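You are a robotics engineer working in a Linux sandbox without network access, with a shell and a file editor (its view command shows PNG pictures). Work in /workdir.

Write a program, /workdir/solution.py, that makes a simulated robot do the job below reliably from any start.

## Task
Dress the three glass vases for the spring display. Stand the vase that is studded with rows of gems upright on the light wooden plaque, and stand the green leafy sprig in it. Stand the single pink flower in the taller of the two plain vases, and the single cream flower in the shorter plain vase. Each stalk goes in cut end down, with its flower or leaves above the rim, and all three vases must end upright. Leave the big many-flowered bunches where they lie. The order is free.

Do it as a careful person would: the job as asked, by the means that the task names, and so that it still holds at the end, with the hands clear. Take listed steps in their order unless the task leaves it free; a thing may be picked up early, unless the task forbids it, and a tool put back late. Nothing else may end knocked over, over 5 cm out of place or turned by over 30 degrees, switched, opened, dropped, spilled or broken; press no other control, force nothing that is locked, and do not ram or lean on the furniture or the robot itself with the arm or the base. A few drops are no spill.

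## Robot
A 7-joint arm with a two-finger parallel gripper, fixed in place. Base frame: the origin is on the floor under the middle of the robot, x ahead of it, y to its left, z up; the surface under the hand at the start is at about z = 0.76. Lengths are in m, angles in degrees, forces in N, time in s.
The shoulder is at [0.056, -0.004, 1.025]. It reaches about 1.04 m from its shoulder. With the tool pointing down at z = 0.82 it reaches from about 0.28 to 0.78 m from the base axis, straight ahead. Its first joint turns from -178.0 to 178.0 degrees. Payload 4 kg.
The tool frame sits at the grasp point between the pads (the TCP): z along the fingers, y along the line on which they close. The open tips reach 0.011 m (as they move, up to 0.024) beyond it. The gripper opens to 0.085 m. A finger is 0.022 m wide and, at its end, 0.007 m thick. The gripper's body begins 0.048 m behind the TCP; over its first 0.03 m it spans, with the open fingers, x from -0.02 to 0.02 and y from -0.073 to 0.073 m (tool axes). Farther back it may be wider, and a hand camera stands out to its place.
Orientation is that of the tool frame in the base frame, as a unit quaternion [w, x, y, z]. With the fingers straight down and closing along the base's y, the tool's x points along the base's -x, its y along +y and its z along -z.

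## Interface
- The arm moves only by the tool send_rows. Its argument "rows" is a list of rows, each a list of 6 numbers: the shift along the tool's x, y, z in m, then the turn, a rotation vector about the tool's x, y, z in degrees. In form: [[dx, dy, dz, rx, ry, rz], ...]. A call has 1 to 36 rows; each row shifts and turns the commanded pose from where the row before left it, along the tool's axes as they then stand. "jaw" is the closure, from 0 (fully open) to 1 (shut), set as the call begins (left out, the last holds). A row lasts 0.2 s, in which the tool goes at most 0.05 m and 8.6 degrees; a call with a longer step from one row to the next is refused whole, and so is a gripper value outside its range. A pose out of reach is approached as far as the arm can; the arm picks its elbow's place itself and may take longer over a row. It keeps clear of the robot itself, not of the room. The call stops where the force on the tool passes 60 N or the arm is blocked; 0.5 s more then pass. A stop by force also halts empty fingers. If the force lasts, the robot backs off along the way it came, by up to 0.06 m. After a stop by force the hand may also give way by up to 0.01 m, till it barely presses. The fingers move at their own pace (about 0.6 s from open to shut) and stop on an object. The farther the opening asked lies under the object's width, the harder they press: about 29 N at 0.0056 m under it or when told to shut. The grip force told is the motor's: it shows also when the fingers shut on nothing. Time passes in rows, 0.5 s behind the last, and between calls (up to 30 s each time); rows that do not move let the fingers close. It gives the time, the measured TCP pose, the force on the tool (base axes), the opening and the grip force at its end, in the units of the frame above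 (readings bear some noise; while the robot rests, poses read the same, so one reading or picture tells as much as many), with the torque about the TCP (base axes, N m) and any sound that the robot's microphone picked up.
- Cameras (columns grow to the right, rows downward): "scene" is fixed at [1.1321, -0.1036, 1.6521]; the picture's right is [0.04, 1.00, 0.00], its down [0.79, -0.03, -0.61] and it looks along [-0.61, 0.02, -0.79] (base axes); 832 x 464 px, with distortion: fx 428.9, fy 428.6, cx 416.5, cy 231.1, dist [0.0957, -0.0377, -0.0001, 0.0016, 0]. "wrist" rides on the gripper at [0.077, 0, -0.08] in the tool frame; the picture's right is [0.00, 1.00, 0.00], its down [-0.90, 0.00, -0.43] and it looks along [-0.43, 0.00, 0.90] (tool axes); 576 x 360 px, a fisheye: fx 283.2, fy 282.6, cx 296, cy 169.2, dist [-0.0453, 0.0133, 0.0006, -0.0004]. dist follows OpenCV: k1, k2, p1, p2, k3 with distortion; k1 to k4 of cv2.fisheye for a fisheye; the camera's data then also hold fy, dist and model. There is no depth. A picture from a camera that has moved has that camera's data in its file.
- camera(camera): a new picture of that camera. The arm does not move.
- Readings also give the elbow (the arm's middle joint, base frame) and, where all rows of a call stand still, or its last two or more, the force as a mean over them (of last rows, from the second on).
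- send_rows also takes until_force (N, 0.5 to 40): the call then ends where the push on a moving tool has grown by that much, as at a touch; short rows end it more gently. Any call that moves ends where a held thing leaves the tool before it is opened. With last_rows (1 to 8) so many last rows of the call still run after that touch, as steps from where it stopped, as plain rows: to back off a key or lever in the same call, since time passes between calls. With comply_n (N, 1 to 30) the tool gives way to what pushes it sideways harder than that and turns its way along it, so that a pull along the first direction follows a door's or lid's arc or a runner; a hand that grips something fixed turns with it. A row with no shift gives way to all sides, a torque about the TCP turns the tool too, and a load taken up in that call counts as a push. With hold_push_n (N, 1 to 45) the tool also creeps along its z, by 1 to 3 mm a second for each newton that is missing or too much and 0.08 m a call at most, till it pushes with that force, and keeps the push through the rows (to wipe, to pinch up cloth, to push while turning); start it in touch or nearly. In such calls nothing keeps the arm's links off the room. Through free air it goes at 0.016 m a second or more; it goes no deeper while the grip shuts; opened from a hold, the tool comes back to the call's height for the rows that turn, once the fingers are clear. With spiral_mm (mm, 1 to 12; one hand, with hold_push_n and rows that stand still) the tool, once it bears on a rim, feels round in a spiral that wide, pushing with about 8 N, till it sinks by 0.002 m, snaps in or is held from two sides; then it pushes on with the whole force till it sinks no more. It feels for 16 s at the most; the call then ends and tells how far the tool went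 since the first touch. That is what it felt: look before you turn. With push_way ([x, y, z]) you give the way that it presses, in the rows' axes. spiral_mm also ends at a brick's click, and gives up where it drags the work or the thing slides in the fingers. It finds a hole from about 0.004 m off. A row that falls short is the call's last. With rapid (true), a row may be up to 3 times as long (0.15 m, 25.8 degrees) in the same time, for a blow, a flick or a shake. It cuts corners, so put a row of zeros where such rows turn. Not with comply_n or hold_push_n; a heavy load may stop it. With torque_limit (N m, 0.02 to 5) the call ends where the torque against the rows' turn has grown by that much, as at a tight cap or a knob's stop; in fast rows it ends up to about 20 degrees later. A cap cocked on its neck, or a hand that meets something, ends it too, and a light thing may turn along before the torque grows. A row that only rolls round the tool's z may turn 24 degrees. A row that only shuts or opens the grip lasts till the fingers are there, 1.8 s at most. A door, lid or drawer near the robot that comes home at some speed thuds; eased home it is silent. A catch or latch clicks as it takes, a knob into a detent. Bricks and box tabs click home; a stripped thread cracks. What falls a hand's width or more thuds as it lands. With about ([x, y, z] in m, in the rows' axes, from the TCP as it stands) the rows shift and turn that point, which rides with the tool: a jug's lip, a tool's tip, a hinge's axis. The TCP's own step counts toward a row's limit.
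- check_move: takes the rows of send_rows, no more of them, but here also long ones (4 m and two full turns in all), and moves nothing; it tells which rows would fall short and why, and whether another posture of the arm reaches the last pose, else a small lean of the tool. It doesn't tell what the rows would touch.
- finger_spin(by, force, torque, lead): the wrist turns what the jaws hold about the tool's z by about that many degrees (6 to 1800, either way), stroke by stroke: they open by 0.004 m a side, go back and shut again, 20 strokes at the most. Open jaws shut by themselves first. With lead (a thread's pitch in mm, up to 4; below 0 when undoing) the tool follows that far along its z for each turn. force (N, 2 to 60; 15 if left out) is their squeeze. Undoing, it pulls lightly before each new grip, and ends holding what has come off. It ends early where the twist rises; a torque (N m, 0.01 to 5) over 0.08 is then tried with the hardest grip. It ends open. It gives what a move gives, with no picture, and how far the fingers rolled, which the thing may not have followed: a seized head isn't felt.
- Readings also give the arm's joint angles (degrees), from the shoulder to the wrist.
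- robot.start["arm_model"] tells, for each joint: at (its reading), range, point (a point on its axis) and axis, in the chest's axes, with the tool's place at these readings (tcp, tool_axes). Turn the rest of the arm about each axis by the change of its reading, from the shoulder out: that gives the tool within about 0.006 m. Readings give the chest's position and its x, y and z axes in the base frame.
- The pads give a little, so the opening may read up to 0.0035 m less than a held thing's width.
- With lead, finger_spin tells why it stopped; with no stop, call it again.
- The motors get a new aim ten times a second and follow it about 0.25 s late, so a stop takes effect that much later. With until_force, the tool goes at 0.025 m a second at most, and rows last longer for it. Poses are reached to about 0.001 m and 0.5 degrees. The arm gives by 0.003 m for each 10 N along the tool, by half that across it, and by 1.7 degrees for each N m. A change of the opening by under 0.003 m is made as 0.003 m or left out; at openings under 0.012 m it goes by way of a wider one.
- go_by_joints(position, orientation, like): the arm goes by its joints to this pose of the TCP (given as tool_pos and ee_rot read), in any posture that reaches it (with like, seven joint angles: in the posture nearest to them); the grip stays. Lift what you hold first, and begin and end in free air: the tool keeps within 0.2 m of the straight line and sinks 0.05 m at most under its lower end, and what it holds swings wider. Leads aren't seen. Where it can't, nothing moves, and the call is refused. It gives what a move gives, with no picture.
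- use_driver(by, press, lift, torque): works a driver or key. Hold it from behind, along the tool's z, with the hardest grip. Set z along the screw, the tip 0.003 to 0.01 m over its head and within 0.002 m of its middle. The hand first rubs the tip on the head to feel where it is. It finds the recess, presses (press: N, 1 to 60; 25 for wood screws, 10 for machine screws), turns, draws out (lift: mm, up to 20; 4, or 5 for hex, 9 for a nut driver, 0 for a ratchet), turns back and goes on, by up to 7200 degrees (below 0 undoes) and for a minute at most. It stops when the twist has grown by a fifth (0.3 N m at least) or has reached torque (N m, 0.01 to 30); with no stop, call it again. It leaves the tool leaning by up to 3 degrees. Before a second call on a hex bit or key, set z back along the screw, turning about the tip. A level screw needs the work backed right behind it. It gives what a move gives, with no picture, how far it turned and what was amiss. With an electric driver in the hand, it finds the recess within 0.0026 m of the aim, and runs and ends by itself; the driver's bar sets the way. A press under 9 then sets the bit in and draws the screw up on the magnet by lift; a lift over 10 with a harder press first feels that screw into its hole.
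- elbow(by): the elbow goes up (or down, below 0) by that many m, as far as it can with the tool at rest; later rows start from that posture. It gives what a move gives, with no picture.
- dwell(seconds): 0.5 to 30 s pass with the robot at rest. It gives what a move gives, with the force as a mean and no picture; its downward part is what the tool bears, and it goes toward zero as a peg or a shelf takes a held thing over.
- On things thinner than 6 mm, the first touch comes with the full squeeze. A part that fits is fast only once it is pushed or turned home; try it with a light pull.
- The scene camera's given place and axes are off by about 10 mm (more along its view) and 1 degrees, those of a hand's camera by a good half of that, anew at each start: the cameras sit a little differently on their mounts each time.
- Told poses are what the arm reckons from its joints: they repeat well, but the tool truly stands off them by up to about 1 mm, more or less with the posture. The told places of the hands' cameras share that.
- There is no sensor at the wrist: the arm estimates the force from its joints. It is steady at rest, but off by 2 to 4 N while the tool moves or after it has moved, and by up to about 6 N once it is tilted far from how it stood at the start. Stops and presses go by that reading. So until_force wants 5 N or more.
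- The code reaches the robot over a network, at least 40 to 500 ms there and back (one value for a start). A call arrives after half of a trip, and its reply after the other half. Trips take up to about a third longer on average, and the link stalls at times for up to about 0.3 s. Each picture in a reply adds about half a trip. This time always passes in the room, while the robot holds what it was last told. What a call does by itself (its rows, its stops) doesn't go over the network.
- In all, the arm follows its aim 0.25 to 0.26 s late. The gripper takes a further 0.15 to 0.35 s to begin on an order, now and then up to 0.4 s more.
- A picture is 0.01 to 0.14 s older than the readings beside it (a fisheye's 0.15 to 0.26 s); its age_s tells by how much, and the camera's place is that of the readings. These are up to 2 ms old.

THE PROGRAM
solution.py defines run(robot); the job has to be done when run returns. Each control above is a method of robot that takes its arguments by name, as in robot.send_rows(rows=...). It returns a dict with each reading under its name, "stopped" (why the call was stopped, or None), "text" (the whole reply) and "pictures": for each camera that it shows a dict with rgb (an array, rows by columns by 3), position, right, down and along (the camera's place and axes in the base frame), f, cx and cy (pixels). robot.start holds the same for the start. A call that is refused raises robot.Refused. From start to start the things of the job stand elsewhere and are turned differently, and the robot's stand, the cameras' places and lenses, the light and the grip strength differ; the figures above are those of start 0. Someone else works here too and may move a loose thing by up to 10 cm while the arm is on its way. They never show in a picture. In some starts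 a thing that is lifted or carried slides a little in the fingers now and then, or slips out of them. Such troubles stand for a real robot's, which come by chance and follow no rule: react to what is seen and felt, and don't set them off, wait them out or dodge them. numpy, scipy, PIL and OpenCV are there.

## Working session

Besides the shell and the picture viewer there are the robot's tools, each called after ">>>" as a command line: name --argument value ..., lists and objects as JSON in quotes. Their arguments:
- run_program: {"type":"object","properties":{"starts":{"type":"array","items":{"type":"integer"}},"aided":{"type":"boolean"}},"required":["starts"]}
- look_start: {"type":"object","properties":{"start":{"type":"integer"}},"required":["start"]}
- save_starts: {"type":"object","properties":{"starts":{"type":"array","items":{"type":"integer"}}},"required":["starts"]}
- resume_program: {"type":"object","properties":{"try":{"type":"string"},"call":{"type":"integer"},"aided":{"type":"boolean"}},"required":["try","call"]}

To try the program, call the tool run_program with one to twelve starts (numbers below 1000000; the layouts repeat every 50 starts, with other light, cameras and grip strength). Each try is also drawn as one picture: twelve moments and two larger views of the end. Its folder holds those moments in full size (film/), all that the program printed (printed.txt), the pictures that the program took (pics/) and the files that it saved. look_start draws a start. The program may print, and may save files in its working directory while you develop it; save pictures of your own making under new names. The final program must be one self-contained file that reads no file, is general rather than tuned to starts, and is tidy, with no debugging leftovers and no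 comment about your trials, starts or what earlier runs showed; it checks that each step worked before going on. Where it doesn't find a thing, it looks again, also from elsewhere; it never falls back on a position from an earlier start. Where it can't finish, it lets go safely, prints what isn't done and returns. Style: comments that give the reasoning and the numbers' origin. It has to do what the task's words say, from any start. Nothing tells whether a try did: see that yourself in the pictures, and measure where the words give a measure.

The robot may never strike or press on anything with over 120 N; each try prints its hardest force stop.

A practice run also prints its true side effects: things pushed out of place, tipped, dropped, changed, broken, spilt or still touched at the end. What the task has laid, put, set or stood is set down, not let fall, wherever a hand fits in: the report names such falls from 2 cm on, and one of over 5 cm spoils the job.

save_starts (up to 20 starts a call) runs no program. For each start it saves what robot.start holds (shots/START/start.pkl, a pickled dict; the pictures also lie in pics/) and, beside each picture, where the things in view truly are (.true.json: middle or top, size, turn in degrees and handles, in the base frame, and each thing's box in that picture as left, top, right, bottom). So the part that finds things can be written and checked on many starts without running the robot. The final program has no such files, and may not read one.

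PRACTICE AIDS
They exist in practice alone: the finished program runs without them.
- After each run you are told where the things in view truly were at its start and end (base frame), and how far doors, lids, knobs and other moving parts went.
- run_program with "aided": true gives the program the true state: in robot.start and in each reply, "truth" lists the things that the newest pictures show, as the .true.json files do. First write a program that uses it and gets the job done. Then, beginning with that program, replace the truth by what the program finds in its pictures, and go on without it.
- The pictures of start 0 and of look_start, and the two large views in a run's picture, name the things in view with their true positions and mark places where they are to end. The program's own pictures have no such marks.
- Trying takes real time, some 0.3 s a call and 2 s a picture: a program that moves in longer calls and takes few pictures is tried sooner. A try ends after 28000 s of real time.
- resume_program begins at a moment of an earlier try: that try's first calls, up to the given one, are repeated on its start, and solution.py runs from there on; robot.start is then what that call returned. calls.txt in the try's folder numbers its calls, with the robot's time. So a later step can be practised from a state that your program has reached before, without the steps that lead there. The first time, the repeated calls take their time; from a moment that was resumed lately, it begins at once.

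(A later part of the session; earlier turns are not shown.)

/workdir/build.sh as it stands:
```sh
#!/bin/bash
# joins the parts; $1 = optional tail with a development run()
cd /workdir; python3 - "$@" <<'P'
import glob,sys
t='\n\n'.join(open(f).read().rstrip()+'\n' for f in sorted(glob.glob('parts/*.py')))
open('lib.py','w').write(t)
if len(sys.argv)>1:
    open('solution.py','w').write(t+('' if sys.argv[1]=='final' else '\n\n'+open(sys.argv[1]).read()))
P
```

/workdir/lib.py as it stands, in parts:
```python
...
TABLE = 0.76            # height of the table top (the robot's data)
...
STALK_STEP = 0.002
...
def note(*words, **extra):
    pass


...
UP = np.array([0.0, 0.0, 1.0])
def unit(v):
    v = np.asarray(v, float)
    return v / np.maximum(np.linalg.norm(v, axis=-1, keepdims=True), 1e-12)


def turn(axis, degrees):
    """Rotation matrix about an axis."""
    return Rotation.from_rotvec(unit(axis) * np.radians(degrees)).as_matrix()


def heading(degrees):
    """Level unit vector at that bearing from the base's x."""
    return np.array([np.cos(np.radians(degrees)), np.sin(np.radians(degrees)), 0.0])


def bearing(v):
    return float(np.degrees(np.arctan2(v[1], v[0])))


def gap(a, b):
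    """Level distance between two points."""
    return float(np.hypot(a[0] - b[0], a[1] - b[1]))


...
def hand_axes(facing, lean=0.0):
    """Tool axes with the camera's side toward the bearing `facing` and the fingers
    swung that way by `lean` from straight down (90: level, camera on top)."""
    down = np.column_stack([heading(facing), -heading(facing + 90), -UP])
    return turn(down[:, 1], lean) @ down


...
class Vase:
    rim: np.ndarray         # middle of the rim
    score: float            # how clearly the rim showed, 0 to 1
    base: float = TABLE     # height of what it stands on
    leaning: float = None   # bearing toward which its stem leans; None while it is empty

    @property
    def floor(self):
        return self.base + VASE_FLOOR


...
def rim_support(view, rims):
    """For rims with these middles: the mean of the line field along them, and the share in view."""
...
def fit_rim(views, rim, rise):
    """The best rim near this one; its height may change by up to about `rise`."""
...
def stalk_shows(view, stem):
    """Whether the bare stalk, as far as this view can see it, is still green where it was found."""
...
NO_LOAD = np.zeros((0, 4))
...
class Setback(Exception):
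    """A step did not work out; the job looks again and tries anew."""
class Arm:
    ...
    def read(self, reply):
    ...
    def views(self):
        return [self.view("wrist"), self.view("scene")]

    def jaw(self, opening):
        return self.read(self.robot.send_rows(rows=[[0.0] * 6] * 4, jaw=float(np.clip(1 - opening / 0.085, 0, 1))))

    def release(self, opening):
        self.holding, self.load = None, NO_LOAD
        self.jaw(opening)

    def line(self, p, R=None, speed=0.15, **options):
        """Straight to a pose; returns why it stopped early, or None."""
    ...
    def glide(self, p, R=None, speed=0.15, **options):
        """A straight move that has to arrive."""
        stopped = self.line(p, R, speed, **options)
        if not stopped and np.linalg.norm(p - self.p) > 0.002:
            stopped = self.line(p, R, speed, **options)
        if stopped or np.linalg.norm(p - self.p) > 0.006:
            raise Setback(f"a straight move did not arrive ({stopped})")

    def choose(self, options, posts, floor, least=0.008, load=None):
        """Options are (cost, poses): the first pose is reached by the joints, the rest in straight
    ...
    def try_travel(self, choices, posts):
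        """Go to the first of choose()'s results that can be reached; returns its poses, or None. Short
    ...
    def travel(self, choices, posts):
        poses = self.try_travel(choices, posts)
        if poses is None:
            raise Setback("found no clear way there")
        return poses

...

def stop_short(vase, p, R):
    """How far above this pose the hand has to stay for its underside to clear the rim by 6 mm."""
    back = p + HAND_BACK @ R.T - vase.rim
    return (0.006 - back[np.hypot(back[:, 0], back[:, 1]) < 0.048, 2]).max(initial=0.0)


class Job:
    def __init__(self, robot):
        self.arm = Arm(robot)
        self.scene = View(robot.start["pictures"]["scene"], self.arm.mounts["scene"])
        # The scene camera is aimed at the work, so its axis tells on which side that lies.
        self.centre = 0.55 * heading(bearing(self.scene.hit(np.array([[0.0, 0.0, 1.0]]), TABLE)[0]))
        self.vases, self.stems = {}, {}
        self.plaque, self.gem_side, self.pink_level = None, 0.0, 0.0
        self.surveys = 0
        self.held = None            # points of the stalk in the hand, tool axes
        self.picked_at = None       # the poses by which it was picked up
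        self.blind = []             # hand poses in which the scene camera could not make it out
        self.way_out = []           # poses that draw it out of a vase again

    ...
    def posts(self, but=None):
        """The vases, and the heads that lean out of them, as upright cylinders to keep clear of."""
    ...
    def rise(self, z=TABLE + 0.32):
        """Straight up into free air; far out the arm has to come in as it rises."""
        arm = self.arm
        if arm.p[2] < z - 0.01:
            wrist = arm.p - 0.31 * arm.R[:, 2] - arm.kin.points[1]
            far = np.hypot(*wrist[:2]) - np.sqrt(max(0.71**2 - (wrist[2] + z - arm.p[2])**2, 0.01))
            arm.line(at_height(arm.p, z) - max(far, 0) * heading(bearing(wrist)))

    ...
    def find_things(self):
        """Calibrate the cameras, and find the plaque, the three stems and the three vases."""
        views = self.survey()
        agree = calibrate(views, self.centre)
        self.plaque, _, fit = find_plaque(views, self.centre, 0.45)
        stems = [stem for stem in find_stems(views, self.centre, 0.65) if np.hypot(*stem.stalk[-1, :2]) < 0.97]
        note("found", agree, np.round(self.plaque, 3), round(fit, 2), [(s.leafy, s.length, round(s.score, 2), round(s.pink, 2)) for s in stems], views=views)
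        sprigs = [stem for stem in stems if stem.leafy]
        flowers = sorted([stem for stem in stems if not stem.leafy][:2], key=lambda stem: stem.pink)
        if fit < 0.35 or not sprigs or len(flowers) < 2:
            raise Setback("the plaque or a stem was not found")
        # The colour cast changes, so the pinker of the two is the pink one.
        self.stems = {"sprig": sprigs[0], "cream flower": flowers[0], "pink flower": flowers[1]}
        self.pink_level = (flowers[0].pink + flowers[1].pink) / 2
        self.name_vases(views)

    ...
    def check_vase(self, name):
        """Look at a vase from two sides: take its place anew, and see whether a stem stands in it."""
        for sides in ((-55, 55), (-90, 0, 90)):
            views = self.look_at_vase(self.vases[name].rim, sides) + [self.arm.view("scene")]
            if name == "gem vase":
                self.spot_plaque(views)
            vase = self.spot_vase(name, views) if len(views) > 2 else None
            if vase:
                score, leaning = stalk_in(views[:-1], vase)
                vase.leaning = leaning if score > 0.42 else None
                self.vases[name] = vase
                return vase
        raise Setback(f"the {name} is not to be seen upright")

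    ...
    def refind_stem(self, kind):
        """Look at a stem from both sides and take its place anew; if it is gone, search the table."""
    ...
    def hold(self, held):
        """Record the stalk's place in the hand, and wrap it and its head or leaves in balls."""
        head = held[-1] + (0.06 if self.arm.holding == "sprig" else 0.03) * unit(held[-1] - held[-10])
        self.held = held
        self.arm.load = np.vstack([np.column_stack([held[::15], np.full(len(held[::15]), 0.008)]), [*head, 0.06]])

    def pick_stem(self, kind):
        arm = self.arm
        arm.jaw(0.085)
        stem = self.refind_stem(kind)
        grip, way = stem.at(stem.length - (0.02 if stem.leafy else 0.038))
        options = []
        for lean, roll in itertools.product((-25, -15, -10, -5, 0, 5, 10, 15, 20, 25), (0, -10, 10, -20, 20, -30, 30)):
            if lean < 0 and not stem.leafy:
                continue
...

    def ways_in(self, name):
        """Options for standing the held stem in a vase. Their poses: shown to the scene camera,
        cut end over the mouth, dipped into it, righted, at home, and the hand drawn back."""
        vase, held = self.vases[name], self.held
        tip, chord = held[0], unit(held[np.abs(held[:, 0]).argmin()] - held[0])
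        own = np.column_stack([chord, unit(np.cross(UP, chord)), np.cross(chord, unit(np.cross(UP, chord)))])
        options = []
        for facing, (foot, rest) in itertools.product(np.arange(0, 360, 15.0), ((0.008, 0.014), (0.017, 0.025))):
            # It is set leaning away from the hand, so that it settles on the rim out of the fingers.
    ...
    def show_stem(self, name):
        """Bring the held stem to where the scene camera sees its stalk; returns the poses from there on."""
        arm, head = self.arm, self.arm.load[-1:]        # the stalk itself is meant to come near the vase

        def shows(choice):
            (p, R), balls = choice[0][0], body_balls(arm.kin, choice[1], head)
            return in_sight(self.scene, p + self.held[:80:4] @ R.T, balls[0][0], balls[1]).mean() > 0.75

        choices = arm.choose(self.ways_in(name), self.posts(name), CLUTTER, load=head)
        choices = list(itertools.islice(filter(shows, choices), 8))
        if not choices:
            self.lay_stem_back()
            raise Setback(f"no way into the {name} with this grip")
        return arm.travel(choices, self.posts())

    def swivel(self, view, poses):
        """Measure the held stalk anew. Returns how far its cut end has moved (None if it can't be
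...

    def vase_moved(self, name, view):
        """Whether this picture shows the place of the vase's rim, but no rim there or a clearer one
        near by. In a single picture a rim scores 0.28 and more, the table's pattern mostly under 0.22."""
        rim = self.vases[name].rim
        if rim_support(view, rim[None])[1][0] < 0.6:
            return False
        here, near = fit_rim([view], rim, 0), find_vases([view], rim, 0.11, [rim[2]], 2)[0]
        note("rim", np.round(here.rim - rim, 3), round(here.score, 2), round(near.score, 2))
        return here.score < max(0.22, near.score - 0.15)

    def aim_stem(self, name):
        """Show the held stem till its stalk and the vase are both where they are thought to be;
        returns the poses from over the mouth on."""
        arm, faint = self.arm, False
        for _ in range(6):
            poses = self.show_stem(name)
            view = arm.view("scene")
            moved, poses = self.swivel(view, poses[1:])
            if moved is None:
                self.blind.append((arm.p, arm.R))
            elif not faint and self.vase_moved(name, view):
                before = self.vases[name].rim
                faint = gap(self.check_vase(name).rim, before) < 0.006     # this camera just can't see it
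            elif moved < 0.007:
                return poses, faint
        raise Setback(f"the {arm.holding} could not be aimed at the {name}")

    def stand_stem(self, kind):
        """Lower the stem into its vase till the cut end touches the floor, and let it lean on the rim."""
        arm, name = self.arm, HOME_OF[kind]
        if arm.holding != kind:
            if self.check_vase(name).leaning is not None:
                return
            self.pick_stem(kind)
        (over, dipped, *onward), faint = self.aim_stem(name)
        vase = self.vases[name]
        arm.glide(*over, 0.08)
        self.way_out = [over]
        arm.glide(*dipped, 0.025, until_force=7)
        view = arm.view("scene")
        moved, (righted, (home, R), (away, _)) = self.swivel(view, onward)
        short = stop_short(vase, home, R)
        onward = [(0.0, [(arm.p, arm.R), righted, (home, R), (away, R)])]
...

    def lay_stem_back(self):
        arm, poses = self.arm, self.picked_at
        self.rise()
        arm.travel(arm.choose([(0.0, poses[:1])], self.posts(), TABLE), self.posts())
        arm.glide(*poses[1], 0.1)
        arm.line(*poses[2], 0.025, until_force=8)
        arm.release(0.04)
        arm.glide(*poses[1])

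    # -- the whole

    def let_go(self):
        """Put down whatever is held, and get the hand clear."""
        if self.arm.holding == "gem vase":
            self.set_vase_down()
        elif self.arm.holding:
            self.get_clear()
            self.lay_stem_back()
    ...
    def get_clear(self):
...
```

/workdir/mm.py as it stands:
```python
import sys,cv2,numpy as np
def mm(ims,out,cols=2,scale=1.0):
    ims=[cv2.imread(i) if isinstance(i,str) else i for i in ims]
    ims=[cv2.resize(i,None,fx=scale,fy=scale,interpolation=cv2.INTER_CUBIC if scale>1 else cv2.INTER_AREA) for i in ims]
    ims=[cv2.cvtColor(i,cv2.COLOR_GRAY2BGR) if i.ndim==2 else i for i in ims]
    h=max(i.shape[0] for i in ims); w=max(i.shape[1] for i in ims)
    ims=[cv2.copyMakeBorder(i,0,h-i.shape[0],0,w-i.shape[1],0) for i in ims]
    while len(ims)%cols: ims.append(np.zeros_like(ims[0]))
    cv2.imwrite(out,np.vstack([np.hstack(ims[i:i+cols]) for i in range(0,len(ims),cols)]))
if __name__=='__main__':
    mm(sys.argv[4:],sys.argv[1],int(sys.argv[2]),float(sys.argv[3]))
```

```bash
cd /workdir && cat parts/34_stems.py parts/40_kin.py parts/45_body.py
```

```text
# ---------------------------------------------------------------- finding the stems

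@dataclass
class Stem:
    leafy: bool             # the sprig, else a flower
    stalk: np.ndarray       # points of the stalk, STALK_STEP apart, from the cut end to the crown
    score: float            # how much greener it is than what lies beside it
    pink: float             # pinkness of the petals

    def at(self, length):
        """Point of the stalk that far from the cut end, and the stalk's way there."""
        i = int(np.clip(round(length / STALK_STEP), 1, len(self.stalk) - 1))
        return self.stalk[i], unit(self.stalk[i] - self.stalk[i - 1])

    @property
    def length(self):
        return STALK_STEP * (len(self.stalk) - 1)


@cached
def greenness(view):
    """Green above both red and blue, counted from the picture's own greys to undo its colour cast."""
    r, g, b = log_colours(view)
    excess = g - np.maximum(r, b)
    return excess - min(np.percentile(excess[view.clear > 0], 88), 0.05)


@cached
def green(view):
    return np.clip(greenness(view), 0, 0.4)


@cached
def pale(view):
    """Petals: light and with little colour."""
    r, g, b = log_colours(view)
    return ramp(g, np.log(85), np.log(125)) * ramp(b - r, -0.65, -0.45) * ramp(r - b, -0.15, -0.05) * ramp(r - g, -0.12, -0.06)


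@cached
def rosy(view):
    """Pink has less green than lies halfway between its red and blue; cream has more."""
    r, g, b = log_colours(view)
    return pale(view) * np.clip(r + b - 2 * g, -0.3, 0.3)


def stalk_seeds(views, centre, half, count):
    """Point and bearing of the clearest 0.12 m pieces of thin green line, low over the table."""
    grid = Grid(centre, half, 0.003)
    heights = TABLE + np.array([0.005, 0.015, 0.025, 0.035])
    disc = cv2.getStructuringElement(cv2.MORPH_ELLIPSE, (7, 7))
    thin = np.array([cv2.morphologyEx(blend(views, green, grid.level(z)), cv2.MORPH_TOPHAT, disc) for z in heights])
    offsets = np.stack([*np.mgrid[-22:23, -22:23] * grid.step, np.zeros((45, 45))], -1)
    angles, lines = np.arange(0, 180, 5.0), []
    for angle in angles:
        across = offsets @ heading(angle + 90) / 0.002
        bar = (np.abs(offsets @ heading(angle)) < 0.06) * np.exp(-0.5 * across**2)
        sides = (np.abs(offsets @ heading(angle)) < 0.06) * np.exp(-0.5 * (np.abs(across) - 7)**2)
        lines.append([cv2.filter2D(np.minimum(flat, 0.15), -1, bar / bar.sum() - sides / sides.sum()) for flat in thin])
    lines = np.array(lines)
    best, level, seeds = lines.max((0, 1)), grid.level(0.0), []
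    while len(seeds) < count and best.max() > 0.025:
        i, j = np.unravel_index(best.argmax(), best.shape)
        a, h = np.unravel_index(lines[..., i, j].argmax(), lines.shape[:2])
        seeds.append((at_height(level[i, j], heights[h]), angles[a]))
        off = level - level[i, j]
        best[(np.abs(off @ heading(angles[a])) < 0.16) & (np.abs(off @ heading(angles[a] + 90)) < 0.025)] = 0
    return seeds


def trace_stalk(views, seed, angle):
    """Follow a stalk both ways from a seed. It is a parabola in plan and in height; each view
    shows it a little aside, and least squares turns that into its place and height.
    Returns the curve, which runs on beyond the ends, the ends' indices, and its contrast."""
    ahead, aside = heading(angle), heading(angle + 90)
    s, t = np.arange(-0.40, 0.40, STALK_STEP), np.arange(-0.016, 0.0161, 0.001)
    powers = np.column_stack([s**0, s / 0.1, (s / 0.1)**2])
    ridge = np.exp(-0.5 * (np.arange(-9, 10) / 3)**2) * (1 - (np.arange(-9, 10) / 3)**2)
    stiffness = np.diag([0, 0, 0.05, 0.02, 0.03, 0.6])     # weak pull toward straight and level
    shape, middle = np.zeros(6), len(s) // 2
    first, last = middle - 25, middle + 25
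    for _ in range(7):
        curve = seed + np.outer(s, ahead) + np.outer(powers @ shape[:3], aside) + np.outer(powers @ shape[3:], UP)
        strip = curve[:, None] + t[:, None] * aside
        rows, targets = [stiffness], [-stiffness @ shape]
        for view in views:
            response = ndimage.convolve1d(view.sample(green(view), strip), ridge, axis=1)[first:last, 6:-6]
            ray = curve[first:last] - view.place
            offset, slant = t[6:-6][response.argmax(1)], (ray @ aside) / np.minimum(ray[:, 2], -0.05)
            weight = (view.sees(strip)[first:last].all(1) * np.clip(response.max(1), 0, 0.5)
                      / (1 + (offset / 0.005)**2) / (1 + slant**2))[:, None]
            rows.append(weight * np.hstack([powers[first:last], -slant[:, None] * powers[first:last]]))
            targets.append(weight[:, 0] * offset)
        shape += np.linalg.lstsq(np.vstack(rows), np.concatenate(targets), rcond=None)[0]
        flat = blend(views, green, strip)
        bare = flat[:, 14:19].mean(1) - np.maximum(flat[:, 6:10].mean(1), flat[:, 23:27].mean(1))
        contrast = float(np.median(bare[first:last]))
        gain = np.minimum(bare / max(contrast, 0.01), 0.8) - 0.35
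        first = max(middle - int(np.cumsum(gain[middle::-1]).argmax()), first - 25, 60)
        last = min(middle + int(np.cumsum(gain[middle:]).argmax()), last + 25, len(s) - 61)
        if last - first < 30:
            break
    return curve, first, last, contrast


def crown(views, curve, end):
    """What lies beyond index `end` of a curve: the shares of a thickening (calyx or fork), of
    petals and of leaves, and the petals' pinkness."""
    ahead = unit(curve[end] - curve[end - 10])
    aside = unit(np.cross(UP, ahead))

    def patch(image_of, near, far, half, rise=0.0):
        s, t = np.meshgrid(np.arange(near, far, 0.002), np.arange(-half, half + 0.001, 0.002))
        return blend(views, image_of, curve[end] + s[..., None] * ahead + t[..., None] * aside + rise * UP)

    return dict(thick=(patch(green, 0.002, 0.022, 0.012) > 0.06).mean(),
                petals=patch(pale, 0.03, 0.06, 0.02, 0.015).mean(),
                leaves=(patch(green, 0.03, 0.10, 0.03, 0.005) > 0.08).mean(),
                pink=np.percentile(patch(rosy, 0.02, 0.055, 0.02, 0.015), 85))


def find_stems(views, centre, half):
    """The single flowers and the sprig that lie within `half` of the centre, clearest first."""
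    stems = []
    for seed, angle in stalk_seeds(views, centre, half, 9):
        if any(np.linalg.norm((stem.stalk - seed)[:, :2], axis=1).min() < 0.025 for stem in stems):
            continue
        curve, first, last, contrast = trace_stalk(views, seed, angle)
        if (last - first) * STALK_STEP < 0.14 or contrast < 0.06:
            continue
        ends = [(curve, first, last), (curve[::-1], len(curve) - 1 - last, len(curve) - 1 - first)]
        crowns = [crown(views, line, end) for line, _, end in ends]
        # A cut end that points at something pale is told from a flower by the stalk's rise to the head.
        flowers = [c["petals"] > 0.35 and c["leaves"] < 0.3 and line[end, 2] > line[start, 2] + 0.012
                   and (end - start) * STALK_STEP > 0.2 for c, (line, start, end) in zip(crowns, ends)]
        sprigs = [c["thick"] * c["leaves"] * (c["thick"] > 0.5 and c["leaves"] > 0.3) for c in crowns]
        if not any(flowers + sprigs):
            continue
        k = int(np.argmax(flowers if any(flowers) else sprigs))
        line, start, end = ends[k]
        steps = round((FLOWER_STALK if any(flowers) else SPRIG_STALK) / STALK_STEP)
        if abs(end - start - steps) * STALK_STEP > 0.012:     # the trace ran on into a leaf, or faded
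            start = max(end - steps, 0)
        if all(gap(stem.stalk[-1], line[end]) > 0.04 for stem in stems):
            stems.append(Stem(not any(flowers), line[start:end + 1], contrast, float(crowns[k]["pink"])))
    return sorted(stems, key=lambda stem: -stem.score)


def stalk_shows(view, stem):
    """Whether the bare stalk, as far as this view can see it, is still green where it was found."""
    aside = unit(np.cross(UP, stem.stalk[-1] - stem.stalk[0]))
    strip = stem.stalk[5:-15, None] + np.arange(-0.005, 0.0051, 0.001)[:, None] * aside
    along = view.sample(green(view), strip).max(1)[view.sees(strip).all(1)]
    note("   shows", len(along), round(float((along > 0.3 * stem.score).mean()), 2), views=[view], stalk=stem.stalk)
    return len(along) > 20 and (along > 0.3 * stem.score).mean() > 0.85


def refit_held(view, p, R, held):
    """The held stalk (tool axes) as this picture shows it, and how clearly (0 to 1). The pads keep
    it in their plane, where it can swivel and shift, so one view from the side is enough."""
    grip, free = held[np.abs(held[:, 0]).argmin()], held[:, 0] < -0.02
    trials = np.array([(held - grip) @ turn([0, 1, 0], swivel) + grip + [0, 0, shift]
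                       for swivel in np.arange(-35, 35.1, 0.5) for shift in (0, -0.002, 0.002, -0.004, 0.004)])
    points = p + trials[:, free] @ R.T
    aside = 0.007 * unit(np.cross(np.gradient(points, axis=1), points - view.place))    # a stalk is 5 mm thick
    seen, ridge = view.sees(points - aside) & view.sees(points + aside), -np.inf
    # It is greener than what lies behind it, or, seen against the light, darker.
    for image in (greenness(view) / 0.08, -log_colours(view)[0] / 0.3):
        middle, left, right = (view.sample(image, points + k * aside) for k in (0, -1, 1))
        ridge = np.maximum(ridge, middle - np.maximum(left, right))
    ridge = np.maximum(ridge / (np.abs(ridge) + 1), -0.2)       # levels off, so that the whole length counts
    score = (ridge * seen).sum(1) / np.maximum(seen.sum(1), 0.5 * free.sum())
    return trials[score.argmax()], float(score.max())


def stalk_in(views, vase):
    """How green the best line from a vase's floor up over its rim is (0 to 1), and the bearing that
    it leans to. By the geometric mean of the views, a stalk that is only behind the glass fails."""
    feet = np.array([at_height(vase.rim, vase.floor) + out * heading(b)
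                     for out in (0.005, 0.016, 0.026) for b in range(0, 360, 20)])
    ways = np.arange(0, 360, 4.0)
    rests = vase.rim + (RIM_RADIUS - 0.005) * np.array([heading(b) for b in ways])
    lines = feet[:, None, None] + np.linspace(0.2, 1.15, 40)[:, None] * (rests[:, None] - feet[:, None, None])
    lines, scores = lines.reshape(-1, 40, 3), []
    for view in views:
        seen = view.sees(lines)
        shown = view.sample(cv2.dilate(green(view), np.ones((5, 5), np.uint8)), lines)
        scores.append((np.minimum(shown / 0.1, 1) * seen).sum(1) / np.maximum(seen.sum(1), 20))
    score = np.prod(scores, 0) ** (1 / len(scores))
    note("   stalk_in", np.round(np.array(scores)[:, score.argmax()], 2), ways[score.argmax() % len(ways)])
    return float(score.max()), float(ways[score.argmax() % len(ways)])
# ---------------------------------------------------------------- the arm's kinematics

class Kinematics:
    """Forward and inverse kinematics from robot.start["arm_model"], for many postures at once."""

    def __init__(self, start):
        model = start["arm_model"]
        origin, chest = np.array(start["chest position"]), np.array(start["chest axes"])
        self.zero = np.array(model["at"], float)
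        self.low, self.high = np.array(model["range"], float).T
        self.low[1] = -22       # leaning back farther, the elbow would swing round behind, by the mast
        self.points = origin + np.array(model["point"]) @ chest
        self.axes = unit(np.array(model["axis"]) @ chest)
        self.tcp = origin + np.array(model["tcp"]) @ chest
        self.tool = Rotation.from_matrix((np.array(model["tool_axes"]) @ chest).T).as_matrix()

    def forward(self, q):
        """TCP, tool axes, and each joint's point and axis, for rows of joint angles."""
        change = np.radians(np.atleast_2d(q) - self.zero)
        R, t = np.tile(np.eye(3), (len(change), 1, 1)), np.zeros((len(change), 3))
        points, axes = [], []
        for j, (point, axis) in enumerate(zip(self.points, self.axes)):
            points.append(R @ point + t)
            axes.append(R @ axis)
            R = R @ Rotation.from_rotvec(change[:, j, None] * axis).as_matrix()
            t = points[-1] - R @ point
        return R @ self.tcp + t, R @ self.tool, np.stack(points, 1), np.stack(axes, 1)

    def inverse(self, p, R, seeds, rounds=40):
        """Damped least squares from each seed; the postures and which of them reach the pose."""
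        q = np.array(np.atleast_2d(seeds), float)
        for _ in range(rounds + 1):
            tcp, tool, points, axes = self.forward(q)
            twist = Rotation.from_matrix(R @ tool.transpose(0, 2, 1)).as_rotvec()
            miss = np.hstack([p - tcp, 0.3 * twist])          # 0.3 m: wrist to TCP
            reached = np.linalg.norm(miss, axis=1) < 5e-4
            if reached.all():
                break
            J = np.concatenate([np.cross(axes, tcp[:, None] - points), 0.3 * axes], 2)
            JJ = J.transpose(0, 2, 1) @ J + 2e-4 * np.eye(6)
            step = np.degrees(J @ np.linalg.solve(JJ, miss[..., None]))[..., 0]
            step *= np.minimum(1, 25 / np.maximum(np.abs(step).max(1, keepdims=True), 1e-9))
            q = np.where(reached[:, None], q, np.clip(q + step, self.low, self.high))
        return q, reached

    def margin(self, q):
        """Degrees to the nearest end of a joint's range."""
        return np.minimum(q - self.low, self.high - q).min(-1)
def box(xs, ys, zs):
    """Points over a box: enough of them that its outline stays true through a fisheye."""
    return np.array(list(itertools.product(*(np.linspace(*ends, 4) for ends in (xs, ys, zs)))))


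def finger_boxes(width):
    """Pads and links as the wrist camera sees them (tool axes), with 3 mm to spare."""
    tip, y = 0.027 - 0.013 * (width / 0.085) ** 2, width / 2
    parts = [box((-0.014, 0.014), (y - 0.004, y + 0.016), (tip - 0.045, tip)),
             box((-0.022, 0.022), (y - 0.004, y + 0.036), (tip - 0.06, tip - 0.036)),
             box((-0.022, 0.022), (0.3 * y, y + 0.036), (-0.06, tip - 0.056))]
    palm = box((-0.022, 0.022), (-0.04, 0.04), (-0.06, -0.046))
    return parts + [part * [1, -1, 1] for part in parts] + [palm]


# Balls (x, y, z, radius; tool axes) that wrap the hand: fingers, their links, the box on its
# back, the two cameras, and the barrel up to the wrist. Measured in the scene camera's picture.
HAND = np.array([(0, 0.025, 0.005, 0.018), (0, -0.025, 0.005, 0.018), (0, 0.05, -0.045, 0.025),
                 (0, -0.05, -0.045, 0.025), (-0.035, 0, -0.09, 0.03), (0.08, 0, -0.095, 0.028),
                 (0.055, 0, -0.15, 0.045)] + [(0, 0, -z, 0.048) for z in np.arange(0.11, 0.32, 0.05)])
# The hand's back, which is its underside when it holds a stalk upright: pads, links and box.
HAND_BACK = np.vstack([box((-0.011, -0.011), (-0.033, 0.033), (-0.02, 0.024)),
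                       box((-0.02, -0.02), (-0.06, 0.06), (-0.078, -0.03)),
                       box((-0.065, -0.065), (-0.03, 0.03), (-0.12, -0.078))])
NO_LOAD = np.zeros((0, 4))
MAST = (-0.06, 0.17, 0.035, 2.0)        # the robot's own camera mast: x, y, radius, top


def body_balls(kin, q, load):
    """Middles and radii of balls round the upper arm (5), the forearm (4), the hand and its load."""
    tcp, tool, joints, _ = kin.forward(q)
    carried = np.vstack([HAND, load])
    upper = [joints[:, 1] + s * (joints[:, 3] - joints[:, 1]) for s in np.linspace(0, 1, 5)]
    fore = [joints[:, 3] + s * (joints[:, 5] - joints[:, 3]) for s in np.linspace(0.2, 0.8, 4)]
    middles = np.concatenate([np.stack(upper + fore, 1), tcp[:, None] + carried[:, :3] @ tool.transpose(0, 2, 1)], 1)
    return middles, np.append(np.full(9, 0.06), carried[:, 3])


def clearance(kin, q, load, posts, floor):
    """For each posture, the least room to upright cylinders (x, y, radius, top), to the
    level `floor`, and between the hand with its load and the robot's own upper arm."""
    middles, radii = body_balls(kin, q, load)
    room = (middles[:, 5:, 2] - radii[5:] - floor).min(1)
    for x, y, radius, top in [MAST, *posts]:
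        out, over = np.hypot(middles[..., 0] - x, middles[..., 1] - y) - radius, middles[..., 2] - top
        room = np.minimum(room, (np.hypot(np.maximum(out, 0), np.maximum(over, 0)) - radii).min(1))
    apart = np.linalg.norm(middles[:, 9:, None] - middles[:, None, :3], axis=3) - radii[9:, None] - 0.06
    return np.minimum(room, apart.min((1, 2)))


def in_sight(view, points, middles, radii):
    """Whether points lie in a camera's picture with none of these balls in front of them."""
    ray, off = unit(view.place - points)[:, None], middles - points[:, None]
    along = (off * ray).sum(-1, keepdims=True)
    hidden = (along[..., 0] > 0) & (np.linalg.norm(off - along * ray, axis=-1) < radii)
    return view.sees(points[None])[0] & ~hidden.any(1)
```

```bash
cd /workdir && cat parts/50_arm.py dev_tail.py sumr.py dv.py
```

```text
# ---------------------------------------------------------------- moving

class Setback(Exception):
    """A step did not work out; the job looks again and tries anew."""


class Arm:
    """The robot's controls in base-frame terms, with the last readings."""

    def __init__(self, robot):
        self.robot = robot
        self.kin = Kinematics(robot.start)
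        self.mounts = {"wrist": np.zeros(6), "scene": np.zeros(6)}
        self.random = np.random.default_rng(0)
        self.load = NO_LOAD         # balls round what the hand holds, tool axes
        self.holding = None         # and its name
        self.read(robot.start)
        eye = View(robot.start["pictures"]["wrist"], self.mounts["wrist"])
        self.eye_place, self.eye_axes = self.R.T @ (eye.place - self.p), self.R.T @ eye.axes

    def read(self, reply):
        w, x, y, z = reply["ee_rot"]
        self.p, self.R = np.array(reply["tool_pos"], float), Rotation.from_quat([x, y, z, w]).as_matrix()
        self.q = np.array(reply["joint angles"], float)
        self.width = reply["gripper_width"]
        self.force = np.array(reply["contact_force"], float)
        if self.holding and self.width < 0.0015:
            lost, self.holding, self.load = self.holding, None, NO_LOAD
            raise Setback(f"the {lost} slipped out of the fingers")
        return reply["stopped"]

    def view(self, camera):
        """A new picture, with the robot's own parts marked."""
        view = View(self.robot.camera(camera=camera)["pictures"][camera], self.mounts[camera])
        if camera == "wrist":
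            for part in finger_boxes(self.width):
                view.hide(self.p + part @ self.R.T)
        middles, radii = body_balls(self.kin, self.q, self.load[-1:])
        first = len(radii) - len(self.load[-1:]) if camera == "wrist" else 0
        for middle, radius in zip(middles[0, first:], radii[first:]):
            view.hide(middle + 0.9 * radius * unit(box((-1, 1), (-1, 1), (-1, 1))))
        return view

    def views(self):
        return [self.view("wrist"), self.view("scene")]

    def jaw(self, opening):
        return self.read(self.robot.send_rows(rows=[[0.0] * 6] * 4, jaw=float(np.clip(1 - opening / 0.085, 0, 1))))

    def release(self, opening):
        self.holding, self.load = None, NO_LOAD
        self.jaw(opening)

    def line(self, p, R=None, speed=0.15, **options):
        """Straight to a pose; returns why it stopped early, or None."""
        R = self.R if R is None else R
        for _ in range(12):
            shift, twist = p - self.p, Rotation.from_matrix(self.R.T @ R).as_rotvec(degrees=True)
            n = int(max(np.linalg.norm(shift) / (0.2 * speed), np.linalg.norm(twist) / 5)) + 1
            steps = Rotation.from_rotvec(np.outer(np.arange(min(n, 36)), twist / n), degrees=True).as_matrix()
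            rows = [[*map(float, (self.R @ step).T @ shift / n), *map(float, twist / n)] for step in steps]
            stopped = self.read(self.robot.send_rows(rows=rows, **options))
            if stopped or n <= 36:
                return stopped
        return "fell short"

    def glide(self, p, R=None, speed=0.15, **options):
        """A straight move that has to arrive."""
        stopped = self.line(p, R, speed, **options)
        if not stopped and np.linalg.norm(p - self.p) > 0.002:
            stopped = self.line(p, R, speed, **options)
        if stopped or np.linalg.norm(p - self.p) > 0.006:
            raise Setback(f"a straight move did not arrive ({stopped})")

    def choose(self, options, posts, floor, least=0.008, load=None):
        """Options are (cost, poses): the first pose is reached by the joints, the rest in straight
        lines. Returns (poses, first posture) for those that the arm can follow, best first."""
        if not options:
            return []
        load, seeds, owner = self.load if load is None else load, [], []
        for k, (_, poses) in enumerate(options):
            wrist = poses[0][0] - 0.31 * poses[0][1][:, 2]
            toward = bearing(wrist - self.kin.points[1])
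            seeds += [self.q] + [[toward + swing, 30, swing, 80, 0, bend, roll] for swing, bend, roll in
                                 ((0, 60, 0), (0, -50, 0), (0, 60, 120), (0, 60, -120), (40, 30, 0), (-40, 30, 0))]
            owner += [k] * 7
        q, owner = np.array(seeds, float), np.array(owner)
        good, room, margin, first = np.ones(len(q), bool), np.full(len(q), 1.0), np.full(len(q), 180.0), None
        for n in range(len(options[0][1])):
            p, R = (np.array([poses[n][i] for _, poses in options])[owner] for i in (0, 1))
            live, before = np.flatnonzero(good), q.copy()
            if not len(live):
                return []
            q[live], good[live] = self.kin.inverse(p[live], R[live], q[live])
            first, before = (q.copy(), q) if first is None else (first, before)
            good &= np.abs(q - before).max(1) < 60
            for posture in (q, (q + before) / 2):
                room = np.minimum(room, clearance(self.kin, posture, load, posts, floor))
            margin = np.minimum(margin, self.kin.margin(q))
        elbow = self.kin.forward(first)[2][:, 3, 2]
        good &= (room > least) & (margin > 5) & (elbow > TABLE + 0.35)
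        cost = (np.array([c for c, _ in options])[owner] + np.linalg.norm(first - self.q, axis=1) / 200
                + np.maximum(25 - margin, 0) / 15 + np.maximum(0.06 - room, 0) * 40 + np.abs(first[:, 2]) / 150)
        order = [k for k in np.argsort(cost) if good[k]]
        return [(options[owner[k]][1], first[k]) for k in order]

    def route(self, goal, posts):
        """Postures from here to the goal whose joins keep clear, through a random one if need be."""
        def room(a, b):
            steps = a[:, None] + np.linspace(0, 1, 16)[:, None] * (b - a)[:, None]
            return clearance(self.kin, steps.reshape(-1, 7), self.load, posts, CLUTTER).reshape(len(a), -1).min(1)

        ends = np.array([self.q, goal])
        wanted = min(0.05, clearance(self.kin, ends, self.load, posts, CLUTTER).min() - 0.004)
        if room(ends[:1], ends[1:])[0] > wanted:
            return [goal]
        for spread in (12, 25, 40, 60):
            via = self.q + self.random.uniform(0.2, 0.8, (150, 1)) * (goal - self.q) + self.random.normal(0, spread, (150, 7))
            via = np.clip(via, self.kin.low + 8, self.kin.high - 8)
            fine = np.minimum(*(room(np.tile(end, (150, 1)), via) for end in ends)) > wanted
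            if fine.any():
                length = np.linalg.norm(via[:, None] - ends, axis=2).sum(1)
                return [via[np.where(fine, length, np.inf).argmin()], goal]
        return None

    def try_travel(self, choices, posts):
        """Go to the first of choose()'s results that can be reached; returns its poses, or None. Short
        hops keep go_by_joints on the path that was checked."""
        for poses, goal in choices[:8]:
            try:
                for target in self.route(goal, posts) or []:
                    hops = int(np.abs((target - self.q) * [1, 1, 1, 1, 0.7, 1, 0.5]).max() / 40) + 1
                    for q in np.linspace(self.q, target, hops + 1)[1:]:
                        p, R = (part[0] for part in self.kin.forward(q)[:2])
                        x, y, z, w = map(float, Rotation.from_matrix(R).as_quat())
                        stopped = self.read(self.robot.go_by_joints(position=p.tolist(), orientation=[w, x, y, z], like=q.tolist()))
                        if stopped:
                            raise Setback(f"the arm was stopped on its way ({stopped})")
            except self.robot.Refused as refusal:
                note("refused", refusal)
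                continue
            if np.linalg.norm(self.p - poses[0][0]) < 0.01:
                return poses
        return None

    def travel(self, choices, posts):
        poses = self.try_travel(choices, posts)
        if poses is None:
            raise Setback("found no clear way there")
        return poses

    def eye_options(self, target, offset):
        """Hand poses that put the wrist camera at target + offset, looking at the target: any
        roll will do. The target sits 12 degrees above the picture's middle, clear of the fingers."""
        along = unit(-offset)
        right = unit(np.cross(along, UP + [0.01, 0, 0]))
        options = []
        for roll in range(0, 360, 30):
            axes = turn(along, roll) @ np.column_stack([right, np.cross(along, right), along])
            R = axes @ turn([1, 0, 0], -12) @ self.eye_axes.T
            options.append((0.0, [(target + offset - R @ self.eye_place, R)]))
        return options
import pickle,traceback,sys,time
_hops=[]
_run=run
class _Tap:
    def __init__(s,r): s.r=r; s.start=r.start; s.Refused=r.Refused; s.truth={}; s.clock=0; s.n=0; s.cpu=0; s.take(r.start)
    def take(s,x):
        for t in x.get('truth',[]):
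            n=t['name']
            if n=='magnolia stem': n='pink' if t['size'][0]<0.097 else 'cream'
            n={'medium vase':'short vase','green sprig':'sprig'}.get(n,n)
            if n in('pink','cream','sprig','jewelled vase','wooden plaque','tall vase','short vase'):
                if t.get('tilt') is None and n.endswith('vase'):
                    old=s.truth.get(n); c=t.get('centre',t.get('top'))
                    if old and gap(old[0],c)<0.002: continue
                s.truth[n]=(t.get('centre',t.get('top')),t.get('yaw'),t.get('tilt'))
        s.clock=x.get('clock',s.clock)
    def __getattr__(s,n):
        f=getattr(s.r,n)
        def g(**k):
            t0=time.process_time()-s.cpu; c0=s.clock
            try: x=f(**k)
            except s.Refused:
                if n=='go_by_joints': _hops.append((s.n,_job.arm.q,k['like'],None,0,_job.arm.holding))
                raise
            s.n+=1; s.take(x); s.cpu=time.process_time()
            if n=='go_by_joints': _hops.append((s.n,_job.arm.q,k['like'],x['joint angles'],s.clock-c0-t0,_job.arm.holding))
            if (x.get('stopped') and 'as much as was asked' not in x['stopped']) or x.get('sound') or 'thud' in x['text']: _out('   call',s.n,n,'stopped:',x.get('stopped'),[l for l in x['text'].split('\n') if 'sound' in l or 'thud' in l])
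            return x
        return g
_log=[];_last={}
_f=open('notes.txt','w')
def _out(*a): print(*a,file=_f,flush=True)
def note(*words,views=(),**extra):
    ch={k:v for k,v in _tap.truth.items() if _last.get(k)!=v}; _last.update(ch)
    a=_job.arm
    k={'pink flower':'pink','cream flower':'cream','sprig':'sprig','gem vase':'jewelled vase'}.get(a.holding)
    inhand=['INHAND',np.round((np.array(_tap.truth[k][0])-a.p)@a.R,3)] if k in ch else []
    _out(len(_log),'[%d %.0fs]'%(_tap.n,_tap.clock),*words,*inhand,*(['  TRUTH',str(ch).replace(', ',',')] if ch else []))
    _log.append(dict(words=[str(w) if isinstance(w,Exception) else w for w in words],truth=dict(_tap.truth),p=a.p,R=a.R,q=a.q,width=a.width,extra=extra,
        views=[({k:x for k,x in v.lens.items() if k!='rgb'},cv2.imencode('.png',v.rgb)[1],cv2.imencode('.png',v.clear)[1],v.mount) for v in views]))
def run(robot):
    global _tap,_job
    _tap=_Tap(robot); _job=Job(_tap)
    try: _job.run()
    except Exception:
        _out(traceback.format_exc()); print('CRASH',traceback.format_exc()[-300:])
    finally: pickle.dump(_log,open('log.pkl','wb')); pickle.dump((_hops,{k:robot.start[k] for k in ('arm_model','chest position','chest axes')}),open('hops.pkl','wb'))
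import sys,pickle,glob,re,numpy as np
for path in sorted(sum((glob.glob('runs/'+a+'*') for a in sys.argv[1:]),[]),key=lambda p:(p.split('_')[0],int(p.split('start')[1]))):
    log=pickle.load(open(path+'/log.pkl','rb')); W=[e['words'] for e in log]
    def g(k): return [w for w in W if w[0]==k]
    sw=g('swivel'); 
    print(path[5:],'gem',[w[5][0] for w in g('vase')],'swivel min',min([w[1] for w in sw] or [0]),'moves',[int(1000*w[2][2]) for w in sw if abs(w[2][2])>0.006],
          'rim min',min([w[2] for w in g('rim')] or [0]),'home',[(int(w[1]),int(1000*w[2][2])) for w in g('home')],'refused',len(g('refused')))
    for l in open(path+'/notes.txt'):
        if re.search('SETBACK|   call|Traceback|Error|searched',l): print('    ',re.sub('TRUTH.*|INHAND.*','',l.strip())[:170])
    first={}
    for i,e in enumerate(log):
        for k,v in e['truth'].items():
            p=np.array(v[0]); 
            if k in first and 0.015<np.hypot(*(p-first[k])[:2]) and abs(p[2]-first[k][2])<0.004 and (p[2]<0.8 or 'vase' in k and p[2]<0.88): print('     MOVED',i,e['words'][0],k,np.round(p-first[k],3))
            if p[2]<0.8 and 'vase' not in k or 'vase' in k and 0.84<p[2]<0.88: first[k]=p
    print('    ',open(path+'/printed.txt').read().strip()) if open(path+'/printed.txt').read().strip() else None
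from lib import *
import pickle,glob,json,time
from mm import mm
def rpose(r):
    w,x,y,z=r['ee_rot']; return np.array(r['tool_pos']),Rotation.from_quat([x,y,z,w]).as_matrix()
def survey(path,cal=True):
    log=pickle.load(open(path+'/log.pkl','rb')); mw,ms=np.zeros(6),np.zeros(6); views=[]; truth={}
    for c,r,x in log:
        for t in x['truth']:
            n=t['name']
            if n=='magnolia stem': n='pink' if t['size'][0]<0.097 else 'cream'
            if n=='medium vase': n='short vase'
            truth.setdefault(n,t)
        if c=='start': continue
        v=View(x['pictures'][c],mw if c=='wrist' else ms); p,R=rpose(r)
        if c=='wrist':
            for b in finger_boxes(r['gripper_width']): v.hide(p+b@R.T)
        views.append(v)
    sv=[v for v in views if not v.fisheye][0]; centre=sv.hit(np.array([[0,0,1.]]),TABLE)[0]; centre=0.55*heading(bearing(centre))
    if cal:
        import os
        if os.path.exists(path+'/mount.npy'): m=np.load(path+'/mount.npy'); mw[:]=m[:6]; ms[:]=m[6:]
    return views,truth,centre
RUNS=['runs/005_start2']+sorted(glob.glob('runs/006_*'),key=lambda p:int(p.split('start')[1]))
def notes(path):
    log=pickle.load(open(path+'/log.pkl','rb'))
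    for e in log:
        vs=[]
        for lens,rgb,clear,mount in e['views']:
            v=View(dict(lens,rgb=cv2.imdecode(rgb,1)),mount); v.clear=cv2.imdecode(clear,0); vs.append(v)
        e['views']=vs
    return log
def show(log,idx,out='v/a.png',cols=3,scale=1.0,kind=None):
    ims=[]
    for i in idx:
        for v in log[i]['views']:
            if kind and (kind=='w')!=v.fisheye: continue
            im=v.rgb[:,:,::-1].copy()
            if not v.fisheye and not kind: im=cv2.resize(im,(645,360),interpolation=cv2.INTER_AREA)
            cv2.putText(im,'%d %s'%(i,log[i]['words'][0]),(5,20),0,0.6,(0,255,255),2); ims.append(im)
    mm(ims,out,cols,scale)
```

```bash
cd /workdir && cat t22.py; ls runs | tail -30; cat mm.py
```

```text
from dv import *
rng=np.random.default_rng(0); T=[];F=[]
for path in sorted(glob.glob('runs/01[1-3]*')):
    if path.endswith('013_start3') or path.endswith('013_start19'): continue
    log=notes(path)
    for i,e in enumerate(log):
        if e['words'][0]=='rim':
            v=log[i-1]['views'][0]
            spot=[x for x in log[:i] if x['words'][0]=='spot' and x['words'][2]][-1]
            rim0=spot['extra']['rim']+spot['words'][2][0][0]; b1=spot['views'][-1]; b2=[x for x in log[:i] if x['words'][0]=='gripped'][-1]['views'][-1]
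            sh=[rim_support(b,rim0[None])[1][0] for b in (b1,b2)]; before=(b1,b2)[int(sh[1]>sh[0])]
            rim=fit_rim([before,v],rim0,0).rim
            (was,s0),(now,s1)=[np.array(rim_support(x,rim[None]))[:,0] for x in (before,v)]
            T.append((sh[0],sh[1],s1,was/max(s0,.01),now/max(s1,.01)))
            for k in range(6):   # as if the vase had gone: the present picture read at another place
                d=rng.uniform(0.012,0.1)*heading(rng.uniform(0,360))
                trials=rim0+np.array(list(itertools.product(np.arange(-8,9)*0.001,np.arange(-8,9)*0.001,[0])))
                a,sa=rim_support(before,trials); b,sb=rim_support(v,trials+d); j=((a+b)/(sa+sb+0.3)).argmax()
                if sb[j]>0.6 and sa[j]>0.6: F.append((a[j]/sa[j],b[j]/sb[j]))
T=np.array(T);F=np.array(F); np.set_printoptions(precision=2,suppress=True)
print(len(T),'share<0.6: check',(T[:,0]<0.6).mean(),'grip',(T[:,1]<0.6).mean(),'both',(T[:,:2].max(1)<0.6).mean(),'now',(T[:,2]<0.6).mean())
ok=(T[:,:2].max(1)>0.6)&(T[:,2]>0.6); print('true ratio',np.sort(T[ok,4]/T[ok,3])[:8],'was',np.sort(T[ok,3])[:5]); print('false ratio',np.percentile(F[:,1]/F[:,0],[50,90,95,99,100]))
010_start10
010_start12
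010_start14
010_start16
010_start21
010_start33
010_start4
010_start9
011_start14
011_start2
011_start33
011_start4
011_start6
011_start7
012_start11
012_start13
012_start15
012_start17
012_start18
012_start2
013_start19
013_start20
013_start22
013_start23
013_start25
013_start26
013_start27
013_start28
013_start29
013_start3
import sys,cv2,numpy as np
def mm(ims,out,cols=2,scale=1.0):
    ims=[cv2.imread(i) if isinstance(i,str) else i for i in ims]
    ims=[cv2.resize(i,None,fx=scale,fy=scale,interpolation=cv2.INTER_CUBIC if scale>1 else cv2.INTER_AREA) for i in ims]
    ims=[cv2.cvtColor(i,cv2.COLOR_GRAY2BGR) if i.ndim==2 else i for i in ims]
    h=max(i.shape[0] for i in ims); w=max(i.shape[1] for i in ims)
    ims=[cv2.copyMakeBorder(i,0,h-i.shape[0],0,w-i.shape[1],0) for i in ims]
    while len(ims)%cols: ims.append(np.zeros_like(ims[0]))
    cv2.imwrite(out,np.vstack([np.hstack(ims[i:i+cols]) for i in range(0,len(ims),cols)]))
if __name__=='__main__':
    mm(sys.argv[4:],sys.argv[1],int(sys.argv[2]),float(sys.argv[3]))
```

```bash
cd /workdir && cat > ed.py <<'E'
def sub(f,a,b,n=1):
    f='parts/'+f+'.py'; t=open(f).read(); assert t.count(a)==n,(t.count(a),a); open(f,'w').write(t.replace(a,b))
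def between(f,a,b,new):
    f='parts/'+f+'.py'; t=open(f).read(); assert t.count(a)==1,a; i=t.index(a); j=t.index(b,i+1); open(f,'w').write(t[:i]+new+t[j:])
E
python3 - <<'E'
from ed import *
J='60_job'
sub('30_vases','''    leaning: float = None   # bearing toward which its stem leans; None while it is empty
''','''    leaning: float = None   # bearing toward which its stem leans; None while it is empty
    picture: View = None    # the scene camera's, from when it was last checked
    alarms: int = 0         # how often it has seemed to be gone from this place
''')
sub(J,'''def stop_short(''','''def off_table(p, R):
    """The hand's place, drawn back till the shut fingers' tips clear the table by 1 mm."""
    lowest = min((p + R @ [x, y, 0.024])[2] for x in (-0.011, 0.011) for y in (-0.015, 0.015))
    return p - R[:, 2] * max(TABLE + 0.001 - lowest, 0) / -R[2, 2]


def way_down(p, R):
    """Poses by which the hand comes to one at the table: hovering, near, and there."""
    hover = p + 0.13 * UP - max(np.hypot(*p[:2]) - 0.72, 0) * 0.5 * heading(bearing(p))     # far out, it can't be high
    return [(hover, R), (p - 0.045 * R[:, 2], R), (p, R)]


def stop_short(''')
sub(J,'''        self.picked_at = None       # the poses by which it was picked up
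''','')
sub(J,'''        self.surveys = 0
''','''        self.beds = {}              # the stems as they lay at first
        self.surveys = 0
        self.blocked = []           # places where the fingers met something beside a stalk
''')
sub(J,'''        self.pink_level = (flowers''','''        self.beds = dict(self.stems)
        self.pink_level = (flowers''')
sub(J,'''                self.vases[name] = vase
                return vase
''','''                vase.picture = views[-1]
                vase.alarms = self.vases[name].alarms if gap(vase.rim, self.vases[name].rim) < 0.006 else 0
                self.vases[name] = vase
                return vase
''')
between(J,'    def pick_stem(','    def ways_in(','''    def grips(self, stem, places, sides):
        """Clear ways to grip a lying stem at these lengths from its cut end, the hand's camera
        toward the head (side 0) or away from it (180). Straight down is best."""
        leans = (-25, -15, -10, -5, 0, 5, 10, 15, 20, 25) if len(places) == 1 else (-30, -15, 0, 15, 30)
        options = []
        for place, side, lean, roll in itertools.product(places, sides, leans, (0, -10, 10, -20, 20, -30, 30)):
            grip, way = stem.at(place)
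            if (lean < 0 and not stem.leafy and len(places) == 1) or any(gap(grip, p) < 0.025 for p in self.blocked):
                continue
            R = turn(way, roll) @ hand_axes(bearing(way) + side, lean)
            cost = abs(lean) / 15 + abs(roll) / 10 + (places[0] - place) * 10
            options.append((cost, way_down(off_table(grip - 0.005 * R[:, 2], R), R)))
        return self.arm.choose(options, self.posts(), TABLE - 0.02)

    def pick_stem(self, kind):
        """Grip a stem just under its crown, which lets it go all the way into a vase. Where it has
        fallen so that this can't be done, any grip will do to fetch it: show_stem() lays it down again."""
        arm = self.arm
        arm.jaw(0.085)
        stem = self.refind_stem(kind)
        top = stem.length - (0.02 if stem.leafy else 0.038)
        hover, near, there = (arm.try_travel(self.grips(stem, [top], [0]), self.posts())
                              or arm.travel(self.grips(stem, np.arange(top, 0.04, -0.03), [0, 180]), self.posts()))
        still_there = stalk_shows(arm.view("wrist"), stem)
        if still_there:
            arm.glide(*near, jaw=0.55)
        if not (still_there and stalk_shows(arm.view("wrist"), stem)):
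            raise Setback(f"the {kind} is no longer where it was")
        if arm.line(*there, 0.03, until_force=12) or arm.jaw(0.0):
            self.blocked.append(there[0])
            raise Setback(f"the fingers met something beside the {kind}")
        grip, way = stem.at(STALK_STEP * np.abs((stem.stalk - arm.p) @ arm.R[:, 0]).argmin())
        note("gripped", arm.width, arm.force, np.round(arm.q), np.round((grip - arm.p) @ arm.R, 4), np.round(way @ arm.R, 2), views=arm.views())
        if not 0.002 < arm.width < 0.011:
            raise Setback("the fingers did not get the stalk")
        # The pads centre the stalk and turn it into their plane.
        x, y, _ = way @ arm.R
        held = (stem.stalk - grip) @ arm.R @ turn(UP, np.degrees(np.arctan(y / x))) + (grip - arm.p) @ arm.R * [1, 0, 1]
        arm.holding, self.blind, self.blocked = kind, [], []
        self.hold(held)
        arm.glide(*near, 0.06)
        arm.glide(*hover, 0.1)
        note("lifted", arm.width, views=arm.views(), held=held)
        self.rise()

''')
sub(J,'''        options = []
        for facing, (foot, rest) in''','''        options = []
        if tip[0] > 0:          # the hand's camera would be under it
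            return options
        for facing, (foot, rest) in''')
sub(J,'''            self.lay_stem_back()
            raise Setback(f"no way''','''            self.lay_stem_down()
            raise Setback(f"no way''')
between(J,'    def vase_moved(','    def stand_stem(','''    def vase_moved(self, name, view):
        """Whether the rim has faded from its place in the scene camera's picture. One that has stayed
        keeps three quarters of its score or more; the table's pattern gives about half at most."""
        vase = self.vases[name]
        rim = fit_rim([vase.picture, view], vase.rim, 0).rim
        (was, saw), (now, sees) = (np.ravel(rim_support(picture, rim[None])) for picture in (vase.picture, view))
        note("rim", np.round(rim - vase.rim, 3), round(now / sees / (was / saw), 2) if min(saw, sees) > 0.6 else 9, round(was, 2), round(saw, 2), round(sees, 2))
        faded = min(saw, sees) > 0.6 and now / sees < 0.65 * was / saw
        vase.alarms += faded
        return faded and vase.alarms <= 2       # after that it is taken for a trick of the light

    def aim_stem(self, name):
        """Show the held stem till its stalk and the vase are both where they are thought to be;
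        returns the poses from over the mouth on."""
        arm = self.arm
        for _ in range(6):
            poses = self.show_stem(name)
            view = arm.view("scene")
            moved, poses = self.swivel(view, poses[1:])
            if self.vase_moved(name, view):
                self.lay_stem_down()        # only an empty hand gets near enough to find it again
                raise Setback(f"the {name} is no longer where it was")
            if moved is None:
                self.blind.append((arm.p, arm.R))
            elif moved < 0.007:
                return poses
        self.lay_stem_down()
        raise Setback(f"the stem could not be aimed at the {name}")

''')
sub(J,"(over, dipped, *onward), faint = self.aim_stem(name)","over, dipped, *onward = self.aim_stem(name)")
sub(J,"if not faint and self.vase_moved(name, view):","if self.vase_moved(name, view):")
between(J,'    def lay_stem_back(','    # -- the whole','''    def lay_stem_down(self):
        """Lay the held stem where it lay at first, a place that is free and within reach."""
        arm, kind, held = self.arm, self.arm.holding, self.held
        bed, chord = self.beds[kind].stalk, held[-1] - held[0]
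        way, at = bed[-1] - bed[0], min(np.abs(held[:, 0]).argmin(), len(bed) - 1)
        flat = Rotation.align_vectors([unit(way), unit(np.cross(way, UP))], [unit(chord), [0, np.sign(chord[0]), 0]])[0].as_matrix()
        options = []
        for swing, tilt, roll in itertools.product((0, -20, 20, -45, 45), (0, -8, 8, -16, 16), (0, -15, 15, -30, 30)):
            R = turn(UP, swing) @ turn(np.cross(way, UP), tilt) @ turn(way, roll) @ flat
            p = bed[at] - R @ held[at]
            p = off_table(p + max(TABLE + 0.004 - (p + held @ R.T)[:, 2].min(), 0) * UP, R)
            options.append((abs(swing) / 15 + abs(tilt) / 4 + abs(roll) / 10, way_down(p, R)))
        self.rise()
        _, near, there = arm.travel(arm.choose(options, self.posts(), TABLE - 0.02, load=NO_LOAD), self.posts())
        arm.glide(*near, 0.1)
        stopped = arm.line(*there, 0.02, until_force=7)
        note("laid", bool(stopped), np.round(arm.p - there[0], 3), views=arm.views())
        arm.release(0.04)
        self.stems[kind] = self.beds[kind]
        arm.glide(*near)

''')
sub(J,"            self.lay_stem_back()\n        self.get_clear()","            self.lay_stem_down()\n        self.get_clear()")
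sub(J,"tries=5","tries=8")
E
./build.sh dev_tail.py && python3 -c "
from lib import *
R=hand_axes(30); way=heading(30); print(R[:,1], np.cross(way,UP))"
```

```text
[ 0.5       -0.8660254  0.       ] [ 0.5       -0.8660254  0.       ]
```

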